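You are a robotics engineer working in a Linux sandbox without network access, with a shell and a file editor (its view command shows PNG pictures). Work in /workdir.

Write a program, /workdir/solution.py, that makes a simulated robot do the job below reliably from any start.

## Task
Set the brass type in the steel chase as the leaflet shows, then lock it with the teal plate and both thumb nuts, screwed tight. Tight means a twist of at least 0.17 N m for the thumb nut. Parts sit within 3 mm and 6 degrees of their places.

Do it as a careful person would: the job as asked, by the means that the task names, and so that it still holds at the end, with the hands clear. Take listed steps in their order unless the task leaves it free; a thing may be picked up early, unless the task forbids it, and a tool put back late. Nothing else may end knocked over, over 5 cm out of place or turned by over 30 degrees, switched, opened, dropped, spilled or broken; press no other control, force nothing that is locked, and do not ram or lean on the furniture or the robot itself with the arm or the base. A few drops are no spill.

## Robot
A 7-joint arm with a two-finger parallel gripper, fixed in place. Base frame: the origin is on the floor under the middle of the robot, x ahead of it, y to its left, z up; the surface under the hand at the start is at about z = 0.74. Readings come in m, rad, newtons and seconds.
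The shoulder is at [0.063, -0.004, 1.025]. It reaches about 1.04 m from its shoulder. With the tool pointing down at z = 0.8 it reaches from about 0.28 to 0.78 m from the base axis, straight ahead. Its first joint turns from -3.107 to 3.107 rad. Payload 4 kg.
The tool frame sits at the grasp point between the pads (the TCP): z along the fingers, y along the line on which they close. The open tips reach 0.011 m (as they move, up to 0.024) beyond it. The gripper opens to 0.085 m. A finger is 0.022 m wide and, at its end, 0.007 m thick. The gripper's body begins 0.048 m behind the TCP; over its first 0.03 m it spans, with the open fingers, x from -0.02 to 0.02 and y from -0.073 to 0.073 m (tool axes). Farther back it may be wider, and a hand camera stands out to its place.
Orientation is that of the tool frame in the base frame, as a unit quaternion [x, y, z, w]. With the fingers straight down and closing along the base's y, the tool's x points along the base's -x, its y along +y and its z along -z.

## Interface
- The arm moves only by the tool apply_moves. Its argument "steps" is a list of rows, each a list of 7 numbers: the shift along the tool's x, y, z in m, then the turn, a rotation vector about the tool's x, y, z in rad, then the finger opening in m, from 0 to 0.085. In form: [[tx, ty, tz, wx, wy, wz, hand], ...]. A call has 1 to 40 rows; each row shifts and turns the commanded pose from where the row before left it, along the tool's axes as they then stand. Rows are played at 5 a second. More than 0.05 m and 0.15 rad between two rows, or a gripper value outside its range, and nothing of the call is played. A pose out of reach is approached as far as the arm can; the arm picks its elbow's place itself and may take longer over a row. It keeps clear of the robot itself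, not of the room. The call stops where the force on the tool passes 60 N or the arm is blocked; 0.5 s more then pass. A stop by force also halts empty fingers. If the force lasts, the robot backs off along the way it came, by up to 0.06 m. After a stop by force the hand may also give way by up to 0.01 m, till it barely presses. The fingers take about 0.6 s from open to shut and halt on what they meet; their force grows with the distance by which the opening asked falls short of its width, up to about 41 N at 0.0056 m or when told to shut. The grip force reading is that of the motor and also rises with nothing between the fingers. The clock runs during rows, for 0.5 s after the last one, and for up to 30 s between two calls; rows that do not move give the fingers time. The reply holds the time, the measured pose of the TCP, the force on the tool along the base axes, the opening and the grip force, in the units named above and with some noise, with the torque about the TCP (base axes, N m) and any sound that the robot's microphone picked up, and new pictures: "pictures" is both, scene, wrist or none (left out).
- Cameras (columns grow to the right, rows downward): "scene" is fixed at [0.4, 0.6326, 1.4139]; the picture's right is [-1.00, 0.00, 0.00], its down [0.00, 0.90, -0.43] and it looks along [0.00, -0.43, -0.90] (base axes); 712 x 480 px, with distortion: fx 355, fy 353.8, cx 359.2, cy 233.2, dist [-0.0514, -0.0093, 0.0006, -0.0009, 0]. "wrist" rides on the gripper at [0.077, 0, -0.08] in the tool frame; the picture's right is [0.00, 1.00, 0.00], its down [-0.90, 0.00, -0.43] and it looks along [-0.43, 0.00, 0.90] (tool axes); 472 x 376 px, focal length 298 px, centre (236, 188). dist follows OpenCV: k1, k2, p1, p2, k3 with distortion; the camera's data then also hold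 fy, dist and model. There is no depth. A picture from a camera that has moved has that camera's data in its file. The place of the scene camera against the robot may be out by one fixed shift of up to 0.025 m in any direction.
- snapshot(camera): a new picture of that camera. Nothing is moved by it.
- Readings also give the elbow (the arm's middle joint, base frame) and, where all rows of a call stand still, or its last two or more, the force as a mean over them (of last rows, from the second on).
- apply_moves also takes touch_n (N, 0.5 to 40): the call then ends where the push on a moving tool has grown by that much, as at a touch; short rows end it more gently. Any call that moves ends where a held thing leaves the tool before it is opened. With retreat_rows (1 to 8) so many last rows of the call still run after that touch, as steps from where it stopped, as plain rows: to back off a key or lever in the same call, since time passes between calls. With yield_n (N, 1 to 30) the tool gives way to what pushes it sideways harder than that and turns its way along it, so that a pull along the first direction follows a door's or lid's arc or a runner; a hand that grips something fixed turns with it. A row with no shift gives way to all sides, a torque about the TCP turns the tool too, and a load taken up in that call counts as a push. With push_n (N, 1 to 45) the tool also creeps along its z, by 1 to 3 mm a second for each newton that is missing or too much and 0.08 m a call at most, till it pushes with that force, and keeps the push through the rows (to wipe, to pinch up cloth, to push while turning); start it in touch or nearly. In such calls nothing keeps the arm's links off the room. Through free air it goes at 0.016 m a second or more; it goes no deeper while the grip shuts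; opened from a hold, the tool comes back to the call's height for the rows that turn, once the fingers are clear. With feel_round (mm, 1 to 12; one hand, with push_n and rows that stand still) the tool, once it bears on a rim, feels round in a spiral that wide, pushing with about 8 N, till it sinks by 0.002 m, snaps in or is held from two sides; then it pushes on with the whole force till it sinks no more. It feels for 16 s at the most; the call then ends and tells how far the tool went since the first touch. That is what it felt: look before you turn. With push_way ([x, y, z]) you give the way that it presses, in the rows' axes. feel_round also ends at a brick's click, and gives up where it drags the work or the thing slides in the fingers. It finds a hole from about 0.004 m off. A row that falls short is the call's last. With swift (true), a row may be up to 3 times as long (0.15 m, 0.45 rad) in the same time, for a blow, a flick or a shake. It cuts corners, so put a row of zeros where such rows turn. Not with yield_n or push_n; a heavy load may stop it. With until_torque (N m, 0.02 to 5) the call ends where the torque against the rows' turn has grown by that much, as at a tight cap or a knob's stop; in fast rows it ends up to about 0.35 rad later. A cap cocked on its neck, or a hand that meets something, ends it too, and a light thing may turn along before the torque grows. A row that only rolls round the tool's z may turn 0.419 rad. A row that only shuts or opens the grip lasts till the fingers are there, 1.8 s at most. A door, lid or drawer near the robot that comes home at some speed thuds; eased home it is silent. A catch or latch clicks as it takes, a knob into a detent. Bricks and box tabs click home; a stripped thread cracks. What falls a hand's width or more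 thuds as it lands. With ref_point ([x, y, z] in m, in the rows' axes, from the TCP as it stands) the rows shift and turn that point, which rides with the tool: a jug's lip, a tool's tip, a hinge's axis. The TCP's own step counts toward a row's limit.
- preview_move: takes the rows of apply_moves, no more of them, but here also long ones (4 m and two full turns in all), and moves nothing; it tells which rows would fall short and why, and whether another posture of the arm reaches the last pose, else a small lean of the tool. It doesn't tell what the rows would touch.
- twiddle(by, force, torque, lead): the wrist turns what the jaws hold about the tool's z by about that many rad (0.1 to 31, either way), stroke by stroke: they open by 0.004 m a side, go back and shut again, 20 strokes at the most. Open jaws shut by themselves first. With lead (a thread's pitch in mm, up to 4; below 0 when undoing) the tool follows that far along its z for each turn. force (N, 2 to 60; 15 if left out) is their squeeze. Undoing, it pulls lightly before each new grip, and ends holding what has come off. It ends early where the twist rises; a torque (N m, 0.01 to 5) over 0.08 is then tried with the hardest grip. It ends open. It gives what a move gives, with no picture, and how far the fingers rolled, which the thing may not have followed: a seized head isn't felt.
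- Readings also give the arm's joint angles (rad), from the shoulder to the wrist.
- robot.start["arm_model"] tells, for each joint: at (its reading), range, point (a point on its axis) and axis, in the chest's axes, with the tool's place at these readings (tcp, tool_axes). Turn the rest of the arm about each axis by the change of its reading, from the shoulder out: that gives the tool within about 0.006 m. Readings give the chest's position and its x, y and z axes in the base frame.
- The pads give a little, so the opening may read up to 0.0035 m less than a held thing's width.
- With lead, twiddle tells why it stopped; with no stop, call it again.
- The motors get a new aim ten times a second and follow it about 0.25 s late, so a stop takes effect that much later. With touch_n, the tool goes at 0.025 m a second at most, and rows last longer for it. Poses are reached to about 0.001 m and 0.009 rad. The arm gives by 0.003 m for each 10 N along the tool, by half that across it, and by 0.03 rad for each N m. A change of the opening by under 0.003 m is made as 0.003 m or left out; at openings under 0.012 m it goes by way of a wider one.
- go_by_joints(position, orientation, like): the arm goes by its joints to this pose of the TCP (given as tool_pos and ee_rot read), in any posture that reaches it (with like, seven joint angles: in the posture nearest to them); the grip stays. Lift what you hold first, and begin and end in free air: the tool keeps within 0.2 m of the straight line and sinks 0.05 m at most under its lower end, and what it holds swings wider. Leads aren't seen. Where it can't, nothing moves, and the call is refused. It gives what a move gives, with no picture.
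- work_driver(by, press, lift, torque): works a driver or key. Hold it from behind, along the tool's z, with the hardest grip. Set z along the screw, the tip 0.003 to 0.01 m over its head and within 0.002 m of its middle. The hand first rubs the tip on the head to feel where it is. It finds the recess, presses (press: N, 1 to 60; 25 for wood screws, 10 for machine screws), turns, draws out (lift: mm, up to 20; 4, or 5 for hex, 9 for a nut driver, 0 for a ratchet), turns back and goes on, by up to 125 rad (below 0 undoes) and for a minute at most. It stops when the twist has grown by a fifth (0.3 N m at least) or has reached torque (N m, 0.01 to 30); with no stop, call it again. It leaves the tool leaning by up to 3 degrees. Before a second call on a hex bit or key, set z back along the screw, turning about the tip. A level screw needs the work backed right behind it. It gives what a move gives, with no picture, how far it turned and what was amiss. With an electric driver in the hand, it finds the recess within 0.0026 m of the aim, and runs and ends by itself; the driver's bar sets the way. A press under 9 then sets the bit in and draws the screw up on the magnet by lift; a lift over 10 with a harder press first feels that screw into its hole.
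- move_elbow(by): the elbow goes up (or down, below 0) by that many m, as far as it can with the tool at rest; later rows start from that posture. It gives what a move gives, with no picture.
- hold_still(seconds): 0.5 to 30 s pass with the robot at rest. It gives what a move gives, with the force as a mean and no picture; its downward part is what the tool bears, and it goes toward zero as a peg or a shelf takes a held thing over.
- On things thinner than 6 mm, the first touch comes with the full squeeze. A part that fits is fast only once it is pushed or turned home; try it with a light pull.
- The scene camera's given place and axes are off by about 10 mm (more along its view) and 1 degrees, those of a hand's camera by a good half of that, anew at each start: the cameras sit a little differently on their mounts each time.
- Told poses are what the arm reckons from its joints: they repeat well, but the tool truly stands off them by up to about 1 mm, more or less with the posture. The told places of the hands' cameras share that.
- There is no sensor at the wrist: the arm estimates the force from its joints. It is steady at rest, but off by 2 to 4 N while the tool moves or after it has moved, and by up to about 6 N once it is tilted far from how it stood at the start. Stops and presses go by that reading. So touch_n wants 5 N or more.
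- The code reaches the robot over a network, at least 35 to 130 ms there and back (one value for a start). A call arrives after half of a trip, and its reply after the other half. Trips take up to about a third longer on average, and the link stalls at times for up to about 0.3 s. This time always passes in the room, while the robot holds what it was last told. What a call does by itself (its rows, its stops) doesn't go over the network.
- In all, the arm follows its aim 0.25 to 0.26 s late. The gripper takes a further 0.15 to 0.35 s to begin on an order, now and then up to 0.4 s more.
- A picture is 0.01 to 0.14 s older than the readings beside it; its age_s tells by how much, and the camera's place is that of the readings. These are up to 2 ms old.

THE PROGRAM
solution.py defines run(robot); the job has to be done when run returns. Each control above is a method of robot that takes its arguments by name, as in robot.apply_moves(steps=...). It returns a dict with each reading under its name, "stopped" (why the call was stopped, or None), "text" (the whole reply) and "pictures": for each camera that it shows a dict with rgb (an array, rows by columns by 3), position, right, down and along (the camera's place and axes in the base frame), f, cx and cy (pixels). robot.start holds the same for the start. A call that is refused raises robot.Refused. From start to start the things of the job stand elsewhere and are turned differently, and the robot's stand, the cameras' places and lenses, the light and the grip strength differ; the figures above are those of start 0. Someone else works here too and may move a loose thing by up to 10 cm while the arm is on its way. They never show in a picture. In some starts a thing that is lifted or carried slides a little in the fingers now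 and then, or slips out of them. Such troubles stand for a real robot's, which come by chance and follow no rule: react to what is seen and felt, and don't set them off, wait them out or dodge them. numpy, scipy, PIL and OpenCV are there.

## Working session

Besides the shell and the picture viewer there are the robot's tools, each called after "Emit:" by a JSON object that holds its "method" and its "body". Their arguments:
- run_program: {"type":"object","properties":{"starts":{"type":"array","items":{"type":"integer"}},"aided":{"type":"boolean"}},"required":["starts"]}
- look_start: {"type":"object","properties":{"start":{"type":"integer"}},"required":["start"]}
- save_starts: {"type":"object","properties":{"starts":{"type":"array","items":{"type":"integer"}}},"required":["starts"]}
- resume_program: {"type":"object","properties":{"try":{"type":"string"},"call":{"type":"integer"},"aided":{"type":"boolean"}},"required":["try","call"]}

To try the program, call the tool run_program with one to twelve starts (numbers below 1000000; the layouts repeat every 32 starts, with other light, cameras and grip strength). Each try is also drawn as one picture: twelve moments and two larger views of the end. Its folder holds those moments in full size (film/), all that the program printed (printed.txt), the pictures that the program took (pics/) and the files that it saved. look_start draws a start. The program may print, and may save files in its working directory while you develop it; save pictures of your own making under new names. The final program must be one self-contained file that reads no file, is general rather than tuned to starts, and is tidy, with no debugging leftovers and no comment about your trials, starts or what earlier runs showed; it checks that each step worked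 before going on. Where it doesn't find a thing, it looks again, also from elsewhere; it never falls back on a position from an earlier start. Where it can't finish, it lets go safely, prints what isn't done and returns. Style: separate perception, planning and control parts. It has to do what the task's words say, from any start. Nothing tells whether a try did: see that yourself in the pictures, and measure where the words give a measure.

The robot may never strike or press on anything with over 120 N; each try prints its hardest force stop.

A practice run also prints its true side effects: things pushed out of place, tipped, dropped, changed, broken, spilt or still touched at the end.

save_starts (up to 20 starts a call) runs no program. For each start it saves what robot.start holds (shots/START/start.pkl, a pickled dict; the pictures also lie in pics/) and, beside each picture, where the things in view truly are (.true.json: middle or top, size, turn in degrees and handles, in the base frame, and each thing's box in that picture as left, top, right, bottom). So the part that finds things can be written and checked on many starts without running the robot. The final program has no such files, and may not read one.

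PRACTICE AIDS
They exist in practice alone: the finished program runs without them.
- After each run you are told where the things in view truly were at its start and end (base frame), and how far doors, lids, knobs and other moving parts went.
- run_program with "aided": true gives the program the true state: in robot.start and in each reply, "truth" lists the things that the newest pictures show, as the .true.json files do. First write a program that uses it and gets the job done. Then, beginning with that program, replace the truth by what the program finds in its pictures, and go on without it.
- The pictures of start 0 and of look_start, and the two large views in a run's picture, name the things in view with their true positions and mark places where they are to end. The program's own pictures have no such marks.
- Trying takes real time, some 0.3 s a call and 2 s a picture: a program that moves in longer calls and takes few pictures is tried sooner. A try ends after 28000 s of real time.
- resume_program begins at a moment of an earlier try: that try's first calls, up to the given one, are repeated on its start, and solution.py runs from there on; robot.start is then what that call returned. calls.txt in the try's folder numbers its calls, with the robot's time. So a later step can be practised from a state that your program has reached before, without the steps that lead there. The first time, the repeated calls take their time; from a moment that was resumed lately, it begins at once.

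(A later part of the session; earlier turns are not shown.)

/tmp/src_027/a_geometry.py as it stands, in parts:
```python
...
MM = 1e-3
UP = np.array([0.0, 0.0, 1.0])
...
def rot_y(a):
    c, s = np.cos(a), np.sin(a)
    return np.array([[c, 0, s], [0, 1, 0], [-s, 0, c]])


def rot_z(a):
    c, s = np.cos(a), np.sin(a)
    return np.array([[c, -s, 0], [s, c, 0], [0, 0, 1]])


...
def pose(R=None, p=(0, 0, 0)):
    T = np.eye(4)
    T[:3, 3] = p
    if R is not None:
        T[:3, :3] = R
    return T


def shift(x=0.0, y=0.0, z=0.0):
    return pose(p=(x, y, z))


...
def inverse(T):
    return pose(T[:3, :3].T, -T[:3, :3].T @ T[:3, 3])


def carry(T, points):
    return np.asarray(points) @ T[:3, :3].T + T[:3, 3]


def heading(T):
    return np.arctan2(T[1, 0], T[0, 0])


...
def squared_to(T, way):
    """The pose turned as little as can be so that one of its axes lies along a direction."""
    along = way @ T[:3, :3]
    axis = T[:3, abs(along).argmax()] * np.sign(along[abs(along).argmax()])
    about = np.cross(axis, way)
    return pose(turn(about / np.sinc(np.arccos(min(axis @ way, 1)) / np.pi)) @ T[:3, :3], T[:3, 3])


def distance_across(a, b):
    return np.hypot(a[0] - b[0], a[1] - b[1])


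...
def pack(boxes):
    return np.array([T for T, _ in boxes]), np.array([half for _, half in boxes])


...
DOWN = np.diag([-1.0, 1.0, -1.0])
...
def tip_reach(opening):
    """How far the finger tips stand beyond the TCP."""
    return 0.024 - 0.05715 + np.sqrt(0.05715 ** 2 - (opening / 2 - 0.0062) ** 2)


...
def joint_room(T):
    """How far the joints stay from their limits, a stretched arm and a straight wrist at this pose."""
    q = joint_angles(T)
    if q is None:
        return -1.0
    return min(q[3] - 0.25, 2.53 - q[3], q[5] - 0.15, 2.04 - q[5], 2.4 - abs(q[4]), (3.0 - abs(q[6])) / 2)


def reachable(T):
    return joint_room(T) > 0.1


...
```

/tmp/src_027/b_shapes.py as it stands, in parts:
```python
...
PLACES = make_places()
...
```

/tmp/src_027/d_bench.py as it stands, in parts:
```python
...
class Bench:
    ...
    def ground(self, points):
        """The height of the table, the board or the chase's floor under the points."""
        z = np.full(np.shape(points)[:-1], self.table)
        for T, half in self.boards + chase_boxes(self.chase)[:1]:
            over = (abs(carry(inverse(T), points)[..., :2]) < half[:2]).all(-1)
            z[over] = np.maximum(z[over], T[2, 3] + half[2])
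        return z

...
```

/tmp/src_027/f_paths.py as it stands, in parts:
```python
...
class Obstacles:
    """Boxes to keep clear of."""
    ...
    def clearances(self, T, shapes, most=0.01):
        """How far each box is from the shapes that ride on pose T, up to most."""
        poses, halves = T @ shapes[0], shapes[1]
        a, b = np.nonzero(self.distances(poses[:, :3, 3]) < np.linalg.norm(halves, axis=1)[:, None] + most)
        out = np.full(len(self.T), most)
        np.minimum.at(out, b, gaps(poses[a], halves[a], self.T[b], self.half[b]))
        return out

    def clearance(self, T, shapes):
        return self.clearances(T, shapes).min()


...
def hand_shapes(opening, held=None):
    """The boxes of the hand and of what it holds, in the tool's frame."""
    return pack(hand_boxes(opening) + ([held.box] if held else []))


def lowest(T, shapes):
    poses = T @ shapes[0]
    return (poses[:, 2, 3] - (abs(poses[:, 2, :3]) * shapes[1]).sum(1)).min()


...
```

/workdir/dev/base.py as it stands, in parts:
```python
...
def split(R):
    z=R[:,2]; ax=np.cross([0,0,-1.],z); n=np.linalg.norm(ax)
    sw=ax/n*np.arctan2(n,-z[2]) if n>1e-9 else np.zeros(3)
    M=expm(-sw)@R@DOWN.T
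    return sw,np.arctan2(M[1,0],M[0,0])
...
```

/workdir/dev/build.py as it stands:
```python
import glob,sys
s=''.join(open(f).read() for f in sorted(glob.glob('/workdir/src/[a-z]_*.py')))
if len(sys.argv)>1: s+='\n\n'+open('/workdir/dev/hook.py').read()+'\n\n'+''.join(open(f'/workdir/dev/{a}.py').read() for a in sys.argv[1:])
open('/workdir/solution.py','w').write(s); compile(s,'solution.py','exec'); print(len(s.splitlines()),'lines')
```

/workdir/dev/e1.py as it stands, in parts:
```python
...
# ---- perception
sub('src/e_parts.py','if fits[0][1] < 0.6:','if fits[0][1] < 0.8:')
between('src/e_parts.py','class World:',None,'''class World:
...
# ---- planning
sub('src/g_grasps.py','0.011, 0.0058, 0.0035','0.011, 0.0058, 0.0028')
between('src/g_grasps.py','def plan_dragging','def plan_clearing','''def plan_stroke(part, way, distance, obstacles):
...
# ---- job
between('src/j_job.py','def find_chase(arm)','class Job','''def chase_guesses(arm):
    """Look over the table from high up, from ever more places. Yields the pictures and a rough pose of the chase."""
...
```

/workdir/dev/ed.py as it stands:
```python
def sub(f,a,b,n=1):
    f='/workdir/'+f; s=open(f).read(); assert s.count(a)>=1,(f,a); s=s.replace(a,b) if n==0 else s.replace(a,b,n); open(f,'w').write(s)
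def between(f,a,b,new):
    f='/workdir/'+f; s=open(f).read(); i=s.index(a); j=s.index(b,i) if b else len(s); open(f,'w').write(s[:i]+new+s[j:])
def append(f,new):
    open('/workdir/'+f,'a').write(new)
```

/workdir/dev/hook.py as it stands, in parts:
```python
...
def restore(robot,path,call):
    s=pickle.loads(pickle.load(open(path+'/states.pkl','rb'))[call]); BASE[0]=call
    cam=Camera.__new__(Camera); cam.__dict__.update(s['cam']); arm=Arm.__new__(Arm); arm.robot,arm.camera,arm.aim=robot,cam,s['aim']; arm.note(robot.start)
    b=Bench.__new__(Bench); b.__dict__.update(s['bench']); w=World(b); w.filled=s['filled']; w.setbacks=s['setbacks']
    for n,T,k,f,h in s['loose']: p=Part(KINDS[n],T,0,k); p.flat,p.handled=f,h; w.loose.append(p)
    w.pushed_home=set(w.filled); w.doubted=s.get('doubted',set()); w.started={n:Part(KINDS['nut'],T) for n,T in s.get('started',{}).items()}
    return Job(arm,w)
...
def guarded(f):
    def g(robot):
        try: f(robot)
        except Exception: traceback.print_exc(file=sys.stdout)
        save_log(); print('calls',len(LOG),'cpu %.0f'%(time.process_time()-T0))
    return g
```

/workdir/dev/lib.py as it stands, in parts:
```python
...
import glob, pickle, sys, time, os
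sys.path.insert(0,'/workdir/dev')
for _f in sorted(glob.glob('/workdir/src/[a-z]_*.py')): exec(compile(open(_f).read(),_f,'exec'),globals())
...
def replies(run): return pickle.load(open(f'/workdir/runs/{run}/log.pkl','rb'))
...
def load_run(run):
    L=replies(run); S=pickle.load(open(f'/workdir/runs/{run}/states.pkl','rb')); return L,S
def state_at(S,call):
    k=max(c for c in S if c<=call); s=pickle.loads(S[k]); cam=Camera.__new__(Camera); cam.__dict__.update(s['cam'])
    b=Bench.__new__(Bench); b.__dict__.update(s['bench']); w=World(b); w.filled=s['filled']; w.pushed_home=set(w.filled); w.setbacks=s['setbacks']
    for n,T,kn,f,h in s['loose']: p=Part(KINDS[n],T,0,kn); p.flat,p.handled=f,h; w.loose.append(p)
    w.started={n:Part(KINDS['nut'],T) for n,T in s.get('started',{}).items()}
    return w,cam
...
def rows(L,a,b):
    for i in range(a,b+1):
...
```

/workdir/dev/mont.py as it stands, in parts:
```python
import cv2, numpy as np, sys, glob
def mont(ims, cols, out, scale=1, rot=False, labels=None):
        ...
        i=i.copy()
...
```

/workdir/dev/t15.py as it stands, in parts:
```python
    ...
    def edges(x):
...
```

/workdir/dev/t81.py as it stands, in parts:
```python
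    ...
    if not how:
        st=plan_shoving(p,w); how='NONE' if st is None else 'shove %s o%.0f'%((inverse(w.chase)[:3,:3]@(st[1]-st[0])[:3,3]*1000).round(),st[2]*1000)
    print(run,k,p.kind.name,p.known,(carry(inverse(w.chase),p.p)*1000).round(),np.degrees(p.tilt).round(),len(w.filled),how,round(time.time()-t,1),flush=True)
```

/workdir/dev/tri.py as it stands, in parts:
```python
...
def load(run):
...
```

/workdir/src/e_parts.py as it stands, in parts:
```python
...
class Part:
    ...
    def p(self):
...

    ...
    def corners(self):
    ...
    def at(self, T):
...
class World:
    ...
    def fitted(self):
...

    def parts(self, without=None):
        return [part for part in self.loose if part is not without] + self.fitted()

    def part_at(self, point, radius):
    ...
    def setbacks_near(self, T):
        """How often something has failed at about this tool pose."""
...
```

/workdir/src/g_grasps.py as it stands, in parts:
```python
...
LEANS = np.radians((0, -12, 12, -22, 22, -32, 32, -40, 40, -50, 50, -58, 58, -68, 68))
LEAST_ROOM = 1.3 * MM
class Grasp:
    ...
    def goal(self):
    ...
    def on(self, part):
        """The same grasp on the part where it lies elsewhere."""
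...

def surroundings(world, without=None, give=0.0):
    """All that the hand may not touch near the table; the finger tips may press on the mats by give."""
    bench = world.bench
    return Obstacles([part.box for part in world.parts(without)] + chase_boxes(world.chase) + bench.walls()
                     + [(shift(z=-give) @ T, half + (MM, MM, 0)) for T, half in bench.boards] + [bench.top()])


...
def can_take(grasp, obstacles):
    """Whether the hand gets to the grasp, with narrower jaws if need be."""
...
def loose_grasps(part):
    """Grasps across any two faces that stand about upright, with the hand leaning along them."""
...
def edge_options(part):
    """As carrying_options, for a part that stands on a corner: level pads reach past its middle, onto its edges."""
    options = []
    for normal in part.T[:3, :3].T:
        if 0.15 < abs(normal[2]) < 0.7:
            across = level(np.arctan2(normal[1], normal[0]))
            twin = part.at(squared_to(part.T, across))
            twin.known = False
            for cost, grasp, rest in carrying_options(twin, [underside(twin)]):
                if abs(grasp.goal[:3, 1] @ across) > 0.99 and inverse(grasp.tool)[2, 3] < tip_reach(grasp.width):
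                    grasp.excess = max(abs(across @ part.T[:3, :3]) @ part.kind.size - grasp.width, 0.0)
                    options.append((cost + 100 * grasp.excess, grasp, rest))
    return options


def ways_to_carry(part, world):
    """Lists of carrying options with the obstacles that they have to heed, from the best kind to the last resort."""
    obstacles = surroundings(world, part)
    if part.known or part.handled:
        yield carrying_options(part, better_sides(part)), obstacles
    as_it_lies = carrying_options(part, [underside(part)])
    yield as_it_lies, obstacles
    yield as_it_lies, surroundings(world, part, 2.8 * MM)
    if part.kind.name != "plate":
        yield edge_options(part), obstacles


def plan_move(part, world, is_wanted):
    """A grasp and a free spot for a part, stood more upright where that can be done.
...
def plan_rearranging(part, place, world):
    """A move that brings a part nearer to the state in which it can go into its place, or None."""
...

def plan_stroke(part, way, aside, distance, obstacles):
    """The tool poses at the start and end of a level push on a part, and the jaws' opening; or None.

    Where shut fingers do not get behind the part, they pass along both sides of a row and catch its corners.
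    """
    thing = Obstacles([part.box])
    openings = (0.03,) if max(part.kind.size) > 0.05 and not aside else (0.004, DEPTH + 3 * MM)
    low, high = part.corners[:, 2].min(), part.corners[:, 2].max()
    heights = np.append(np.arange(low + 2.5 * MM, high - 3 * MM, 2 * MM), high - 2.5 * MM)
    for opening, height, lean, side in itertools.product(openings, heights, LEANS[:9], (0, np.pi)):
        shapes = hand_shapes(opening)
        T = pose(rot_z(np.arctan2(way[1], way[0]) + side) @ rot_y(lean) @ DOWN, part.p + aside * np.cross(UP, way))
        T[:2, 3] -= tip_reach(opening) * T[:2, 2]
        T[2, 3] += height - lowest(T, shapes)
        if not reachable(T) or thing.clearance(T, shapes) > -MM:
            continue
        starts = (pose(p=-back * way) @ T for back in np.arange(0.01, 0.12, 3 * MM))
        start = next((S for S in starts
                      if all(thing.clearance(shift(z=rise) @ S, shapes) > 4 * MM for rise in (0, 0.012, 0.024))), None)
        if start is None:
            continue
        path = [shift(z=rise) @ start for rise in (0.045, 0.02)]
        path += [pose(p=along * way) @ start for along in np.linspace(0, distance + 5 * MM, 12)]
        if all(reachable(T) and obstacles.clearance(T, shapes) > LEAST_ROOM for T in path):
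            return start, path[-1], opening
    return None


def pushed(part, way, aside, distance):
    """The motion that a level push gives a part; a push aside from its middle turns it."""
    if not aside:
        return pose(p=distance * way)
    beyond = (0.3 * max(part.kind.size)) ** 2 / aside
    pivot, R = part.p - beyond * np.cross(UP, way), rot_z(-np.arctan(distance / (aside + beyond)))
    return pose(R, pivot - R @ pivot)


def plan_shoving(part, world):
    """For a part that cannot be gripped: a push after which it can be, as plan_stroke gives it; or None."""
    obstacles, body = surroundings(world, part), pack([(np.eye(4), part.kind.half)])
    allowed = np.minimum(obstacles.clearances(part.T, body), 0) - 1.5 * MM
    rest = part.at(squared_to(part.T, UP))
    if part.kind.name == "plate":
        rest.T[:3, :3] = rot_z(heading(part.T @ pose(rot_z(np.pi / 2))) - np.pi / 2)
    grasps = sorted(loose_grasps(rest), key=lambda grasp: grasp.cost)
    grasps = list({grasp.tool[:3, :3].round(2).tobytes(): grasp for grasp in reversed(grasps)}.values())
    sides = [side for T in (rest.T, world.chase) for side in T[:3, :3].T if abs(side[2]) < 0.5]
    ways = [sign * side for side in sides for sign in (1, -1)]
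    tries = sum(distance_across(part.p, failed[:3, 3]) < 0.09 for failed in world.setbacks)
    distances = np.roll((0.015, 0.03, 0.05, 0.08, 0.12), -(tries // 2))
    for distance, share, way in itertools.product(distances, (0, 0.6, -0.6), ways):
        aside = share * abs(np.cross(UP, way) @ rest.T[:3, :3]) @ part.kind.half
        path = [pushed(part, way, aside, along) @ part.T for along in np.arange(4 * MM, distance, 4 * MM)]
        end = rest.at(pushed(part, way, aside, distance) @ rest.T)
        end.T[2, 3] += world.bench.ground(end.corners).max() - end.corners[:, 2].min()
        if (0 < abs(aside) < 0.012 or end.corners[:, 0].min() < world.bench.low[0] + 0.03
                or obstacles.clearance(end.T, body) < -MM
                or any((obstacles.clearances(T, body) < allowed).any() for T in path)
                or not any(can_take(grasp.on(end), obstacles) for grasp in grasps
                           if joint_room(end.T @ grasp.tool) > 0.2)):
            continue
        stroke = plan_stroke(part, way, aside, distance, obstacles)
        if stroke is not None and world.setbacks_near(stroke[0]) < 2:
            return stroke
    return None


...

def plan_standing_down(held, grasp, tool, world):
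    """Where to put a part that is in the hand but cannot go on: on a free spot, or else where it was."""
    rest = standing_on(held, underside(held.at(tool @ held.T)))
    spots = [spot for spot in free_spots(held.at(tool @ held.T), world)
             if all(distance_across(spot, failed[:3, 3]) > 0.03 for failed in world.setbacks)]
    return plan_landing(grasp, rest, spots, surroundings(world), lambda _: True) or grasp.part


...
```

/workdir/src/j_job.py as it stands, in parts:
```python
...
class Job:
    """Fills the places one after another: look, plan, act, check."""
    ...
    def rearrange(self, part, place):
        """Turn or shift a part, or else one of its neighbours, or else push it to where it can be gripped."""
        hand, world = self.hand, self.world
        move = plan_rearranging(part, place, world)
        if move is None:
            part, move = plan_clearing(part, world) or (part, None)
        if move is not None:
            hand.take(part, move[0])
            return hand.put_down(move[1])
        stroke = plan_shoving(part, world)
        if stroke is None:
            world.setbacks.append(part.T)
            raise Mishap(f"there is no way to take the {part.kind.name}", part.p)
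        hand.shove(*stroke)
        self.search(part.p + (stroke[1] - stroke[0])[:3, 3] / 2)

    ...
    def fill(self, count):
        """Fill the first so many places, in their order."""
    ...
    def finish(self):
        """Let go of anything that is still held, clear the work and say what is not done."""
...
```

View /tmp/v.png

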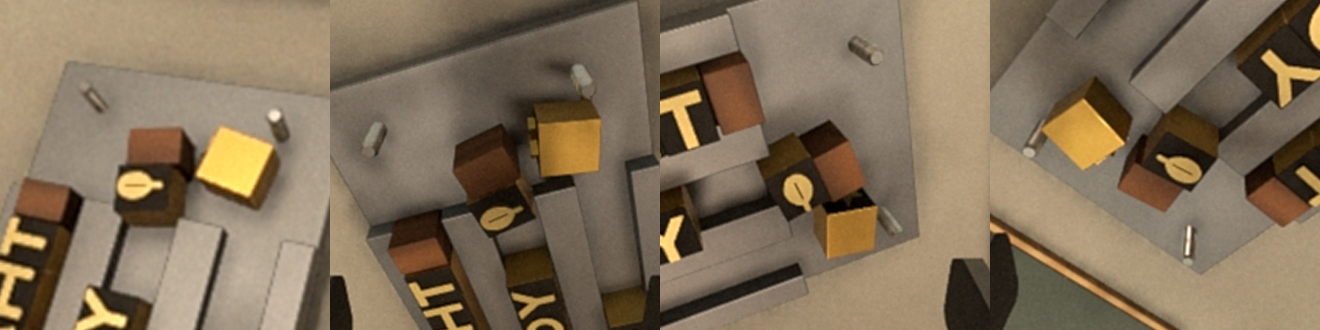

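```bash
cd /workdir; python3 - <<'E'
import sys; sys.path.insert(0,'/workdir/dev')
from ed import *
sub('src/g_grasps.py','''                if abs(grasp.goal[:3, 1] @ across) > 0.99 and inverse(grasp.tool)[2, 3] < tip_reach(grasp.width):''',
'''                if abs(grasp.goal[:3, 1] @ across) > 0.99 and lowest(grasp.goal, hand_shapes(grasp.width)) < part.p[2]:''')
sub('src/g_grasps.py','level pads reach past its middle, onto its edges."""','level pads reach below its middle, onto its edges."""')
sub('src/g_grasps.py','''def surroundings(world, without=None, give=0.0):''','''def surroundings(world, *without, give=0.0):''')
sub('src/g_grasps.py','world.parts(without)]','world.parts(*without)]')
sub('src/g_grasps.py','surroundings(world, part, 2.8 * MM)','surroundings(world, part, give=2.8 * MM)')
sub('src/e_parts.py','''    def parts(self, without=None):
        return [part for part in self.loose if part is not without] + self.fitted()''','''    def parts(self, *without):
        return [part for part in self.loose if part not in without] + self.fitted()''')
between('src/g_grasps.py','def plan_stroke(','def pushed(','''def plan_stroke(part, way, aside, distance, obstacles, fixed):
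    """The tool poses at the start and end of a level push on a part, and the jaws' opening; or None.

    The hand keeps clear of the obstacles on its way down, and of the fixed ones as it pushes.
    """
    opening = 0.03 if max(part.kind.size) > 0.05 and not aside else 0.004
    shapes, thing = hand_shapes(opening), Obstacles([part.box])
    low, high = part.corners[:, 2].min(), part.corners[:, 2].max()
    heights = np.append(np.arange(low + 2.5 * MM, high - 3 * MM, 2 * MM), high - 2.5 * MM)
    for height, lean, side in itertools.product(heights, LEANS[:9], (0, np.pi)):
        T = pose(rot_z(np.arctan2(way[1], way[0]) + side) @ rot_y(lean) @ DOWN, part.p + aside * np.cross(UP, way))
        T[:2, 3] -= tip_reach(opening) * T[:2, 2]
        T[2, 3] += height - lowest(T, shapes)
        if not reachable(T):
            continue
        starts = (pose(p=-back * way) @ T for back in np.arange(0.01, 0.12, 3 * MM))
        start = next((S for S in starts
                      if all(thing.clearance(shift(z=rise) @ S, shapes) > 4 * MM for rise in (0, 0.012, 0.024))), None)
        if start is None:
            continue
        path = [(shift(z=rise) @ start, obstacles) for rise in (0.045, 0.02, 0)]
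        path += [(pose(p=along * way) @ start, fixed) for along in np.linspace(0, distance + 5 * MM, 12)[1:]]
        if all(reachable(T) and limits.clearance(T, shapes) > LEAST_ROOM for T, limits in path):
            return start, path[-1][0], opening
    return None


''')
between('src/g_grasps.py','def plan_shoving(','def plan_standing_down(','''def plan_shoving(part, world, swept):
    """A push after which a part can be gripped, as plan_stroke gives it, or None. swept may be pushed along with it."""
    obstacles, body = surroundings(world, part, *swept), pack([(np.eye(4), part.kind.half)])
    allowed = np.minimum(obstacles.clearances(part.T, body), 0) - 1.5 * MM
    rest = part.at(squared_to(part.T, UP))
    if part.kind.name == "plate":
        rest.T[:3, :3] = rot_z(heading(part.T @ pose(rot_z(np.pi / 2))) - np.pi / 2)
    grasps = sorted(loose_grasps(rest), key=lambda grasp: grasp.cost)
    grasps = list({grasp.tool[:3, :3].round(2).tobytes(): grasp for grasp in reversed(grasps)}.values())
    sides = [side for T in (rest.T, world.chase) for side in T[:3, :3].T if abs(side[2]) < 0.5]
    ways = [sign * side for side in sides for sign in (1, -1)]
    tries = sum(distance_across(part.p, failed[:3, 3]) < 0.09 for failed in world.setbacks)
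    distances = np.roll((0.015, 0.03, 0.05, 0.08, 0.12), -(tries // 2) - 2 * bool(swept))
    for distance, share, way in itertools.product(distances, (0, 0.6, -0.6), ways):
        aside = share * abs(np.cross(UP, way) @ rest.T[:3, :3]) @ part.kind.half
        path = [pushed(part, way, aside, along) @ part.T for along in np.arange(4 * MM, distance, 4 * MM)]
        end = rest.at(pushed(part, way, aside, distance) @ rest.T)
        end.T[2, 3] += world.bench.ground(end.corners).max() - end.corners[:, 2].min()
        if (0 < abs(aside) < 0.012 or end.corners[:, 0].min() < world.bench.low[0] + 0.03 * (1 + len(swept))
                or obstacles.clearance(end.T, body) < -MM
                or any((obstacles.clearances(T, body) < allowed).any() for T in path)
                or not any(can_take(grasp.on(end), obstacles) for grasp in grasps
                           if joint_room(end.T @ grasp.tool) > 0.2)):
            continue
        stroke = plan_stroke(part, way, aside, distance, surroundings(world, part), obstacles)
        if stroke is not None and world.setbacks_near(stroke[0]) < 2:
            return stroke
    return None


def neighbours_of(part, world):
    """The loose parts within a finger's room of a part, the nearest first."""
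    body = Obstacles([part.box])
    near = [other for other in world.loose
            if other is not part and body.clearances(np.eye(4), pack([other.box]), 0.04)[0] < 0.03]
    return sorted(near, key=lambda other: distance_across(other.p, part.p))


def plan_clearing(part, world):
    """A move for one of the part's neighbours that makes room round it, or None."""
    for other in neighbours_of(part, world):
        move = plan_move(other, world, lambda end: distance_across(end.p, part.p) > 0.08)
        if move is not None:
            return other, move
    return None


def plan_loosening(part, world):
    """A push on a part or on one of its neighbours, at the last one that sweeps the others along; or None."""
    bunch = [part] + neighbours_of(part, world)[:3]
    pushes = [(one, []) for one in bunch]
    pushes += [(one, [other for other in bunch if other is not one]) for one in bunch if len(bunch) > 1]
    return next(filter(None, (plan_shoving(one, world, swept) for one, swept in pushes)), None)


''')
sub('src/j_job.py','stroke = plan_shoving(part, world)','stroke = plan_loosening(part, world)')
E
grep -n "surroundings(\|\.parts(" src/*.py; cd dev; sed -i 's/plan_shoving(p,w)/plan_loosening(p,w)/' t81.py; (python3 t81.py 0 2 > /tmp/a.txt &  python3 t81.py 1 2 > /tmp/b.txt; wait); cat /tmp/a.txt /tmp/b.txt | sort
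```

```text
src/e_parts.py:645:                covers = [other.box for other in self.parts(part)] + chase_boxes(self.chase)
src/e_parts.py:652:        covers = [(part.T, part.kind.half + 1.5 * MM) for part in [*self.parts(), *held]]
src/g_grasps.py:46:def surroundings(world, *without, give=0.0):
src/g_grasps.py:49:    return Obstacles([part.box for part in world.parts(*without)] + chase_boxes(world.chase) + bench.walls()
src/g_grasps.py:161:    things = Obstacles([other.box for other in world.parts(part)] + chase_boxes(world.chase))
src/g_grasps.py:230:    obstacles = surroundings(world, part)
src/g_grasps.py:235:    yield as_it_lies, surroundings(world, part, give=2.8 * MM)
src/g_grasps.py:245:    obstacles, spots = surroundings(world, part), free_spots(part, world)
src/g_grasps.py:260:    obstacles, turning = surroundings(world, part), {}
src/g_grasps.py:312:    obstacles, body = surroundings(world, part, *swept), pack([(np.eye(4), part.kind.half)])
src/g_grasps.py:334:        stroke = plan_stroke(part, way, aside, distance, surroundings(world, part), obstacles)
src/g_grasps.py:370:    return plan_landing(grasp, rest, spots, surroundings(world), lambda _: True) or grasp.part
src/i_hand.py:130:        seen = confirm(grasp.part, [self.arm.look()], world.bench, world.parts(part), slack)
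src/j_job.py:202:        grasp = plan_fitting(part, place, world, surroundings(world, part))
021_start1 844 spacer True [115.   1.  14.] 89.0 16 shove [   1. -125.   -0.] o30 3.2
022_start35 1043 border False [160.  16.  10.] 169.0 19 NONE 9.6
022_start44 986 T False [105.   2.  13.] 149.0 12 clear 2.7
023_start33 1164 spacer True [115.  -1.  13.] 33.0 15 clear 4.8
023_start33 1171 spacer True [114.  34.  26.] 9.0 15 clear 2.6
023_start33 1171 spacer True [116.   1.  22.] 20.0 15 clear 4.1
023_start33 1171 spacer True [96. 30. 39.] 22.0 15 grip 0.4
023_start33 1226 spacer True [116.  -1.   9.] 3.0 16 shove [  -2. -125.   -0.] o30 10.4
023_start33 1226 spacer True [116.  35.  10.] 26.0 16 shove [  -2. -125.   -0.] o30 10.8
023_start33 1326 spacer True [119.   1.  12.] 32.0 16 clear 3.7
023_start33 1332 spacer True [120.  37.  13.] 47.0 15 shove [ 52. -17.   0.] o4 11.0
023_start33 1338 spacer True [119.  39.  15.] 37.0 15 shove [55. -0. -0.] o4 9.1
023_start33 253 O False [64. 34. 13.] 140.0 3 edge 0.9
023_start34 294 T True [106.  39.  14.] 59.0 5 edge 1.8
023_start41 138 K True [25. 35. 15.] 29.0 1 edge 1.4
023_start43 801 star True [ 64. -36.  14.] 48.0 15 shove [85.  0.  0.] o4 3.8
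023_start49 206 A True [67. 36. 15.] 59.0 3 edge 2.8
023_start50 498 O False [  8. -39.  13.] 136.0 8 edge 4.9
023_start50 656 T False [ 10. -37.  15.] 123.0 8 edge 3.1
024_start50 498 O False [  8. -39.  13.] 136.0 8 edge 4.9
027_start53 598 K False [82. -4. 13.] 142.0 11 clear 3.6
027_start54 350 T True [101.  40.  14.] 57.0 5 edge 1.8
027_start54 835 spacer True [116.  37.  13.] 57.0 12 edge 2.0
027_start55 418 Y True [85.  2. 16.] 54.0 11 shove [55.  0. -0.] o4 3.6
027_start55 448 spacer True [10. -1. 13.] 40.0 10 NONE 2.9
027_start55 614 spacer True [116.   1.  14.] 52.0 13 NONE 9.1
027_start55 814 spacer True [114.  38.  16.] 13.0 15 clear 3.7
027_start56 1026 star True [ 62. -39.  14.] 60.0 15 shove [85. -1.  0.] o4 3.9
027_start56 1138 K False [ 62. -38.  12.] 152.0 15 NONE 14.0
027_start56 681 leaf True [103.   2.  15.] 54.0 11 shove [35. -1.  0.] o4 2.7
027_start56 681 spacer True [10. 38. 11.] 66.0 11 NONE 1.9
027_start56 720 leaf True [102.   2.  14.] 54.0 12 shove [35. -2.  0.] o4 2.9
027_start56 757 spacer True [11. 38. 13.] 46.0 11 NONE 5.6
027_start57 122 K True [34. 40. 15.] 56.0 1 edge 1.6
027_start59 974 heart True [133.   3.  12.] 32.0 13 shove [  0. -55.  -0.] o4 15.4
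027_start60 326 A True [63. 35. 15.] 49.0 4 edge 1.1
027_start60 502 T True [108.  39.  14.] 58.0 5 edge 1.6
027_start61 130 spacer True [60.  2. 15.] 60.0 1 edge 2.1
027_start61 174 spacer True [61.  2. 15.] 60.0 2 edge 1.9
027_start61 98 spacer True [60.  2. 15.] 60.0 0 edge 2.0
027_start63 516 spacer True [10. -1. 11.] 49.0 8 NONE 1.4
027_start63 523 spacer True [ 8. -2. 13.] 62.0 8 NONE 2.1
```

```bash
cd /workdir; python3 - <<'E'
import sys; sys.path.insert(0,'/workdir/dev')
from ed import *
between('src/g_grasps.py','def plan_stroke(','def pushed(','''def stroke_starts(part, way, aside, shapes):
    """Tool poses from which the hand can move a part along a level way: behind it, or at the last pressing on it."""
    thing, low, high = Obstacles([part.box]), part.corners[:, 2].min(), part.corners[:, 2].max()

    def over_part(height, lean, side):
        T = pose(rot_z(np.arctan2(way[1], way[0]) + side) @ rot_y(lean) @ DOWN, part.p + aside * np.cross(UP, way))
        T[:2, 3] -= tip_reach(0.0) * T[:2, 2]
        T[2, 3] += height - lowest(T, shapes)
        return T

    heights = np.append(np.arange(low + 2.5 * MM, high - 3 * MM, 2 * MM), high - 2.5 * MM)
    for T in filter(reachable, itertools.starmap(over_part, itertools.product(heights, LEANS[:9], (0, np.pi)))):
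        starts = (pose(p=-back * way) @ T for back in np.arange(0.01, 0.12, 3 * MM))
        yield from itertools.islice((S for S in starts if all(
            thing.clearance(shift(z=rise) @ S, shapes) > 4 * MM for rise in (0, 0.012, 0.024))), 1)
    if not aside and max(part.kind.size) < 0.03:
        for ahead, side in itertools.product((3, 6, 9), (np.pi / 2, -np.pi / 2)):
            yield pose(p=ahead * MM * way) @ over_part(high - 2 * MM, 0.0, side)


def plan_stroke(part, way, aside, distance, obstacles, fixed):
    """The tool poses at the start and end of a level push on a part, and the jaws' opening; or None.

    The hand keeps clear of the obstacles on its way down, and of the fixed ones as it pushes.
    """
    opening = 0.03 if max(part.kind.size) > 0.05 and not aside else 0.004
    shapes = hand_shapes(opening)
    for start in stroke_starts(part, way, aside, shapes):
        path = [(shift(z=rise) @ start, obstacles) for rise in (0.045, 0.02, 0)]
        path += [(pose(p=along * way) @ start, fixed) for along in np.linspace(0, distance + 5 * MM, 12)[1:]]
        if all(reachable(T) and limits.clearance(T, shapes) > LEAST_ROOM for T, limits in path):
            return start, path[-1][0], opening
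    return None


''')
between('src/g_grasps.py','def plan_shoving(','def neighbours_of(','''def can_slide(part, motions, obstacles):
    """Whether a part goes through the motions without running into anything that it does not touch already."""
    body = pack([(np.eye(4), part.kind.half)])
    allowed = np.minimum(obstacles.clearances(part.T, body), 0) - 1.5 * MM
    return all((obstacles.clearances(motion @ part.T, body) >= allowed).all() for motion in motions)


def plan_shoving(bunch, world):
    """A push on the first of some parts that takes all along to where it can be gripped, as plan_stroke gives it."""
    part, obstacles = bunch[0], surroundings(world, *bunch)
    rest = part.at(squared_to(part.T, UP))
    if part.kind.name == "plate":
        rest.T[:3, :3] = rot_z(heading(part.T @ pose(rot_z(np.pi / 2))) - np.pi / 2)
    grasps = sorted(loose_grasps(rest), key=lambda grasp: grasp.cost)
    grasps = list({grasp.tool[:3, :3].round(2).tobytes(): grasp for grasp in reversed(grasps)}.values())
    sides = [side for T in (rest.T, world.chase) for side in T[:3, :3].T if abs(side[2]) < 0.5]
    ways = [sign * side for side in sides for sign in (1, -1)]
    tries = sum(distance_across(part.p, failed[:3, 3]) < 0.09 for failed in world.setbacks)
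    distances = np.roll((0.015, 0.03, 0.05, 0.08, 0.12), -(tries // 2) - 2 * (len(bunch) > 1))
    for distance, share, way in itertools.product(distances, (0, 0.6, -0.6), ways):
        aside = share * abs(np.cross(UP, way) @ rest.T[:3, :3]) @ part.kind.half
        motions = [pushed(part, way, aside, along) for along in np.append(np.arange(4 * MM, distance, 4 * MM), distance)]
        end = rest.at(motions[-1] @ rest.T)
        end.T[2, 3] += world.bench.ground(end.corners).max() - end.corners[:, 2].min()
        if (0 < abs(aside) < 0.012 or end.corners[:, 0].min() < world.bench.low[0] + 0.03 * len(bunch)
                or obstacles.clearances(np.eye(4), pack([end.box])).min() < -MM
                or not all(can_slide(one, motions[:-1], obstacles) for one in bunch)
                or not any(can_take(grasp.on(end), obstacles) for grasp in grasps
                           if joint_room(end.T @ grasp.tool) > 0.2)):
            continue
        stroke = plan_stroke(part, way, aside, distance, surroundings(world, part), obstacles)
        if stroke is not None and world.setbacks_near(stroke[0]) < 2:
            return stroke
    return None


''')
between('src/g_grasps.py','def plan_loosening(','def plan_standing_down(','''def plan_loosening(part, world):
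    """For a part that cannot be gripped: a push on it or a neighbour, or on two of them together; or None."""
    near = [part] + neighbours_of(part, world)[:2]
    bunches = itertools.chain(itertools.permutations(near, 1), itertools.permutations(near, 2))
    return next(filter(None, (plan_shoving(bunch, world) for bunch in bunches)), None)


''')
sub('src/g_grasps.py','''        motions = [pushed(part, way, aside, along) for along in np.append(np.arange(4 * MM, distance, 4 * MM), distance)]
        end = rest.at(motions[-1] @ rest.T)''','''        motions = [pushed(part, way, aside, along) for along in np.arange(4 * MM, distance, 4 * MM)]
        end = rest.at(pushed(part, way, aside, distance) @ rest.T)''')
sub('src/g_grasps.py','motions[:-1]','motions')
sub('src/g_grasps.py','obstacles.clearances(np.eye(4), pack([end.box])).min() < -MM','obstacles.clearance(np.eye(4), pack([end.box])) < -MM')
E
cd dev; cat > t85.py <<'E'
from lib import *
for run,k,xyz in (('027_start55',614,(116,1)),('027_start53',605,(82,-3)),('027_start59',1052,(145,-26)),('027_start59',1052,(129,1)),('027_start59',914,(129,1)),('027_start56',1026,(62,-39))):
    L,S=load_run(run); w,cam=state_at(S,k); p=w.part_at(carry(w.chase,np.array([*xyz,0])*MM),.01); w.setbacks=[]; t=time.time()
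    w.loose=[q for q in w.loose if not (k==605 and q.kind.name=='spacer')]
    m=plan_rearranging(p,next(T for o,T in PLACES if o is p.kind),w) or plan_clearing(p,w)
    st=plan_loosening(p,w); C=inverse(w.chase)
    print(run,k,p.kind.name,bool(m),st and ((C@st[0])[:3,3]*1000,(C@st[1])[:3,3]*1000,(C@st[0])[:3,1],st[0][2,2].round(2)),round(time.time()-t,1))
E
python3 t85.py
```

```text
027_start55 614 spacer False (array([121.602,   0.618,  47.199]), array([141.602,   0.667,  47.199]), array([1.   , 0.002, 0.   ]), np.float64(-1.0)) 2.0
027_start53 605 K False (array([57.627, -2.387, 48.76 ]), array([112.594,  -4.299,  48.76 ]), array([0.035, 0.999, 0.   ]), np.float64(-1.0)) 2.9
027_start59 1052 T False (array([144.68 , -29.013,  38.145]), array([140.678, -48.608,  38.145]), array([0.2 , 0.98, 0.  ]), np.float64(-1.0)) 4.9
027_start59 1052 heart False (array([150.373,   2.861,  41.845]), array([184.803,   9.153,  41.845]), array([0.984, 0.18 , 0.   ]), np.float64(-1.0)) 6.1
027_start59 914 leaf False (array([150.435,   3.068,  41.845]), array([184.713,  10.14 ,  41.845]), array([0.979, 0.202, 0.   ]), np.float64(-1.0)) 6.4
027_start56 1026 star False (array([ 37.318, -38.452,  50.05 ]), array([122.315, -39.152,  50.05 ]), array([0.008, 1.   , 0.   ]), np.float64(-1.0)) 3.5
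```

```bash
cd /workdir/dev; cat > x_res.py <<'E'
def x(robot):
    t=robot.start['time_s']
    for run,call,count in (('027_start55',614,14),('027_start53',605,12),('027_start59',1052,15)):
        L=pickle.load(open(f'/workdir/runs/{run}/log.pkl','rb'))
        if np.linalg.norm(np.array(L[call]['tool_pos'])-robot.start['tool_pos'])<.002: break
    else: return print('no match')
    job=restore(robot,'/workdir/runs/'+run,call); MAXM[0]=6; w=job.world; w.setbacks=[]; Job.ATTEMPTS=14
    w.filled={n for n in w.filled if n<13 or n==14}
    try: job.fill(count)
    except GiveUp as e: print(e)
    job.finish()
run=guarded(x)
E
python3 build.py x_res; ls /workdir/runs/027_start55 | head; python3 - <<'E'
import pickle
for run,call in (('027_start55',614),('027_start53',605),('027_start59',1052)):
    L=pickle.load(open(f'/workdir/runs/{run}/log.pkl','rb')); print(L[call]['time_s'],L[call]['tool_pos']); print([l for l in open(f'/workdir/runs/{run}/calls.txt').read().split('\n')[call-2:call+2]])
E
```

```text
2916 lines
calls.txt
dev.txt
film
film.png
log.pkl
pics
printed.txt
solution.py
states.pkl
1304.3 [0.5142, 0.0377, 0.8223]
['613 1303.5 s apply_moves', '614 1304.3 s apply_moves', '615 1308.8 s move_elbow', '616 1309.8 s apply_moves']
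1186.7 [0.5641, 0.1206, 0.8248]
['604 1185.9 s apply_moves', '605 1186.7 s apply_moves', '606 1192.2 s move_elbow', '607 1193.4 s apply_moves']
2198.1 [0.5392, 0.0365, 0.8824]
['1051 2197.3 s apply_moves', '1052 2198.1 s apply_moves', '1053 2205.9 s move_elbow', '1054 2212.7 s apply_moves']
```

Emit:
{"method": "resume_program", "body": {"try": "027_start55", "call": 614, "aided": true}}

```text
start 55: the program ran to its end; ended at 1391 s after 47 calls; force stops 0; side effects: none; picture: runs/028_start55/film.png
truly, at the start (base frame, m): spacer block middle [0.51, -0.097, 0.756], turned 94.0 degrees; letter k die middle [0.608, 0.295, 0.752], turned 81.0 degrees; letter n die middle [0.502, 0.351, 0.758], turned -94.0 degrees; letter a die middle [0.562, 0.394, 0.758], turned 23.0 degrees; letter h die middle [0.461, 0.312, 0.758], turned 47.0 degrees; letter t die middle [0.515, 0.275, 0.758], turned -90.0 degrees; spacer block middle [0.42, -0.027, 0.75], turned 84.0 degrees; spacer block middle [0.476, -0.079, 0.756], turned 26.0 degrees; heart die middle [0.56, 0.351, 0.758], turned -96.0 degrees; letter u die middle [0.386, 0.21, 0.75], turned 93.0 degrees; letter o die middle [0.522, 0.467, 0.752], turned 37.0 degrees; letter y die middle [0.602, 0.334, 0.752], turned 1.0 degrees; leaf die middle [0.505, 0.426, 0.758], turned -73.0 degrees; spacer block middle [0.521, -0.056, 0.75], turned -155.0 degrees; border die middle [0.538, -0.194, 0.758], turned 29.0 degrees; star die middle [0.453, 0.221, 0.758], turned 105.0 degrees
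truly, at the end (base frame, m): spacer block middle [0.512, 0.146, 0.765], turned -90.0 degrees; letter k die middle [0.55, 0.13, 0.764], turned -90.0 degrees; letter n die middle [0.55, 0.111, 0.764], turned -90.0 degrees; letter a die middle [0.55, 0.091, 0.764], turned -90.0 degrees; letter h die middle [0.55, 0.071, 0.764], turned 90.0 degrees; letter t die middle [0.55, 0.052, 0.764], turned -90.0 degrees; spacer block middle [0.55, 0.037, 0.762], turned -90.0 degrees; spacer block middle [0.512, 0.037, 0.762], turned 90.0 degrees; heart die middle [0.512, 0.131, 0.764], turned -90.0 degrees; letter u die middle [0.512, 0.113, 0.764], turned -90.0 degrees; letter o die middle [0.512, 0.091, 0.764], turned 90.0 degrees; letter y die middle [0.512, 0.071, 0.764], turned -90.0 degrees; leaf die middle [0.512, 0.053, 0.764], turned -90.0 degrees; spacer block middle [0.55, 0.146, 0.762], turned -90.0 degrees; border die middle [0.538, -0.194, 0.758], turned 29.0 degrees; star die middle [0.453, 0.221, 0.758], turned 105.0 degrees
Not in place: border, star, border, plate, nut, nut
calls 48 cpu 5
```

```bash
cd /workdir; grep -v " check .* True" runs/028_start55/dev.txt | cut -c1-220; cd dev; python3 - <<'E'
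from lib import *
L=replies('028_start55'); rows(L,8,18)
E
```

```text
#614 == place 13 spacer cpu 1
#622  examine spacer@[512  38 765] t52 -> spacer@[511  38 765] t89 d [-0.7 -0.1 -0.2]
#625  hover [ 0.  -0.1  0.4] [ 0.3 -0.  -0. ] lean 1 spare 7
#629  took w20.0 [-0.1  0.   0.1] [-0.   0.3 -0. ] F [-0.4  1.3  0.1]
#631    STOP put_down stopped in row 9: the force on the tool changed by as much as was asked; the commanded pose now lies on the row's line, as far along as the tool got F [-0.6, 0.0, 2.2] p [556.7 -98.2 779.5]
#631  let go F [-0.6  0.   2.2] p [556.7 -98.2 779.5]
#633  put spacer@[ 565 -101  752] t90f lean 0
#633 == place 13 spacer cpu 4
#640  examine spacer@[ 565 -101  752] t90f -> spacer@[ 562 -100  755] t0f d [-3.2  1.3  3. ]
#643  hover [0.1 0.2 0. ] [ 0.   0.  -0.8] lean 0 spare 12
#647  took w20.0 [-0.3  0.   0.8] [ 0.   0.1 -0. ] F [-0.3 -1.2 -1.2]
#649  bring hold [-0.1 -0.   0.5] [ 0. -0. -0.] chase [ 0.8 -0.2  0. ] [-0.   0.   0.1]
#656  let go F [-0.1 -3.6 -0.5] p [511.   31.9 785.3]
8 examine t1320 [514.6  38.3 825.3] [-0.1, 0.0, 0.1] o84.7 q3 -0.68  
9 raise_elbow t1323 [514.5  38.1 825.1] [0.0, 0.5, 0.7] o84.7 q3 -0.25  
10 hover_over t1325 [512.3  29.8 811. ] [1.2, 0.1, 0.8] o26.8 q3 -0.24  
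11 hover_over t1326 [512.2  29.8 810.9] [1.1, 0.1, 0.9] o26.8 q3 -0.24  
12 take t1328 [512.2  29.8 785.2] [1.1, 0.4, 1.2] o26.8 q3 -0.22  
13 take t1330 [511.7  29.6 785.1] [1.2, 0.5, 0.0] o20.0 q3 -0.23  
14 take t1331 [511.9  29.8 800.4] [-2.0, 0.8, 1.2] o20.0 q3 -0.24  
15 take t1332 [512.1  29.2 814.4] [-0.4, 1.3, 0.1] o20.0 q3 -0.25  
16 put_down t1336 [557.7 -98.7 815.7] [0.8, -0.2, -1.1] o20.0 q3 0.30  
17 put_down t1338 [556.7 -98.2 779.5] [-0.6, 0.0, 2.2] o20.0 q3 0.28 stopped in row 9: the force on the tool changed by as much a 
18 let_go t1340 [556.9 -98.2 779.5] [0.5, 0.5, 0.2] o26.8 q3 0.28  
```

Emit:
{"method": "resume_program", "body": {"try": "027_start53", "call": 605, "aided": true}}

```text
start 53: the program ran to its end; ended at 1597 s after 186 calls; force stops 0; side effects: none; picture: runs/029_start53/film.png
truly, at the start (base frame, m): spacer block middle [0.535, -0.002, 0.75], turned -170.0 degrees; letter k die middle [0.601, 0.339, 0.758], turned -174.0 degrees; letter n die middle [0.674, 0.35, 0.752], turned -66.0 degrees; letter a die middle [0.492, 0.495, 0.756], turned 30.0 degrees; letter h die middle [0.584, 0.269, 0.758], turned -36.0 degrees; letter t die middle [0.47, 0.231, 0.752], turned -98.0 degrees; spacer block middle [0.474, 0.023, 0.75], turned 102.0 degrees; spacer block middle [0.468, -0.116, 0.756], turned -174.0 degrees; heart die middle [0.61, 0.401, 0.758], turned -96.0 degrees; letter u die middle [0.468, 0.419, 0.758], turned -86.0 degrees; letter o die middle [0.602, 0.482, 0.758], turned -115.0 degrees; letter y die middle [0.55, 0.409, 0.758], turned 1.0 degrees; leaf die middle [0.552, 0.457, 0.758], turned 90.0 degrees; spacer block middle [0.469, 0.0, 0.75], turned -158.0 degrees; border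 die middle [0.578, -0.065, 0.758], turned -92.0 degrees; star die middle [0.622, 0.278, 0.758], turned 165.0 degrees
truly, at the end (base frame, m): spacer block middle [0.6, 0.196, 0.762], turned -90.0 degrees; letter k die middle [0.6, 0.18, 0.764], turned -90.0 degrees; letter n die middle [0.6, 0.161, 0.764], turned -90.0 degrees; letter a die middle [0.6, 0.141, 0.764], turned -90.0 degrees; letter h die middle [0.6, 0.121, 0.764], turned 90.0 degrees; letter t die middle [0.6, 0.102, 0.764], turned -90.0 degrees; spacer block middle [0.6, 0.087, 0.762], turned -90.0 degrees; spacer block middle [0.497, 0.297, 0.756], turned 120.0 degrees; heart die middle [0.562, 0.181, 0.764], turned -90.0 degrees; letter u die middle [0.562, 0.162, 0.764], turned -90.0 degrees; letter o die middle [0.562, 0.141, 0.764], turned -90.0 degrees; letter y die middle [0.562, 0.121, 0.764], turned -90.0 degrees; leaf die middle [0.552, 0.457, 0.758], turned 90.0 degrees; spacer block middle [0.562, 0.196, 0.762], turned -90.0 degrees; border die middle [0.578, -0.065, 0.758], turned -92.0 degrees; star die middle [0.622, 0.278, 0.758], turned 165.0 degrees
Trouble: the Y slipped out of the fingers
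Trouble: something is in the way in the chase
Not in place: leaf, spacer, border, star, border, plate, nut, nut
calls 187 cpu 33
```

Emit:
{"method": "resume_program", "body": {"try": "027_start59", "call": 1052, "aided": true}}

```text
start 59: the program ran to its end; ended at 2560 s after 161 calls; force stops 0; side effects: none; picture: runs/030_start59/film.png
truly, at the start (base frame, m): spacer block middle [0.508, 0.04, 0.75], turned 170.0 degrees; letter k die middle [0.61, 0.395, 0.758], turned 0.0 degrees; letter n die middle [0.595, 0.437, 0.758], turned -32.0 degrees; letter a die middle [0.622, 0.559, 0.752], turned 113.0 degrees; letter h die middle [0.564, 0.383, 0.758], turned -127.0 degrees; letter t die middle [0.479, 0.404, 0.758], turned 89.0 degrees; spacer block middle [0.544, 0.019, 0.756], turned -99.0 degrees; spacer block middle [0.484, -0.066, 0.756], turned 74.0 degrees; heart die middle [0.687, 0.446, 0.752], turned 124.0 degrees; letter u die middle [0.449, 0.339, 0.755], turned 116.0 degrees; letter o die middle [0.569, 0.511, 0.758], turned -180.0 degrees; letter y die middle [0.683, 0.392, 0.752], turned 44.0 degrees; leaf die middle [0.501, 0.514, 0.758], turned -20.0 degrees; spacer block middle [0.499, -0.101, 0.756], turned -159.0 degrees; border die middle [0.589, 0.007, 0.758], turned -101.0 degrees; star die middle [0.558, 0.31, 0.758], turned 30.0 degrees
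truly, at the end (base frame, m): spacer block middle [0.562, 0.137, 0.762], turned -90.0 degrees; letter k die middle [0.6, 0.23, 0.764], turned -90.0 degrees; letter n die middle [0.6, 0.211, 0.764], turned 90.0 degrees; letter a die middle [0.6, 0.191, 0.764], turned -90.0 degrees; letter h die middle [0.6, 0.171, 0.764], turned -90.0 degrees; letter t die middle [0.6, 0.152, 0.764], turned -90.0 degrees; spacer block middle [0.6, 0.246, 0.762], turned 90.0 degrees; spacer block middle [0.6, 0.136, 0.762], turned -90.0 degrees; heart die middle [0.562, 0.231, 0.764], turned -90.0 degrees; letter u die middle [0.562, 0.212, 0.764], turned -90.0 degrees; letter o die middle [0.562, 0.191, 0.764], turned 90.0 degrees; letter y die middle [0.562, 0.171, 0.764], turned -90.0 degrees; leaf die middle [0.562, 0.153, 0.764], turned -90.0 degrees; spacer block middle [0.562, 0.246, 0.762], turned -90.0 degrees; border die middle [0.524, 0.227, 0.764], turned 90.0 degrees; star die middle [0.536, 0.108, 0.761], turned -173.0 degrees
Trouble: the arm was stopped while rising
Not in place: star, border, plate, nut, nut
calls 162 cpu 53
```

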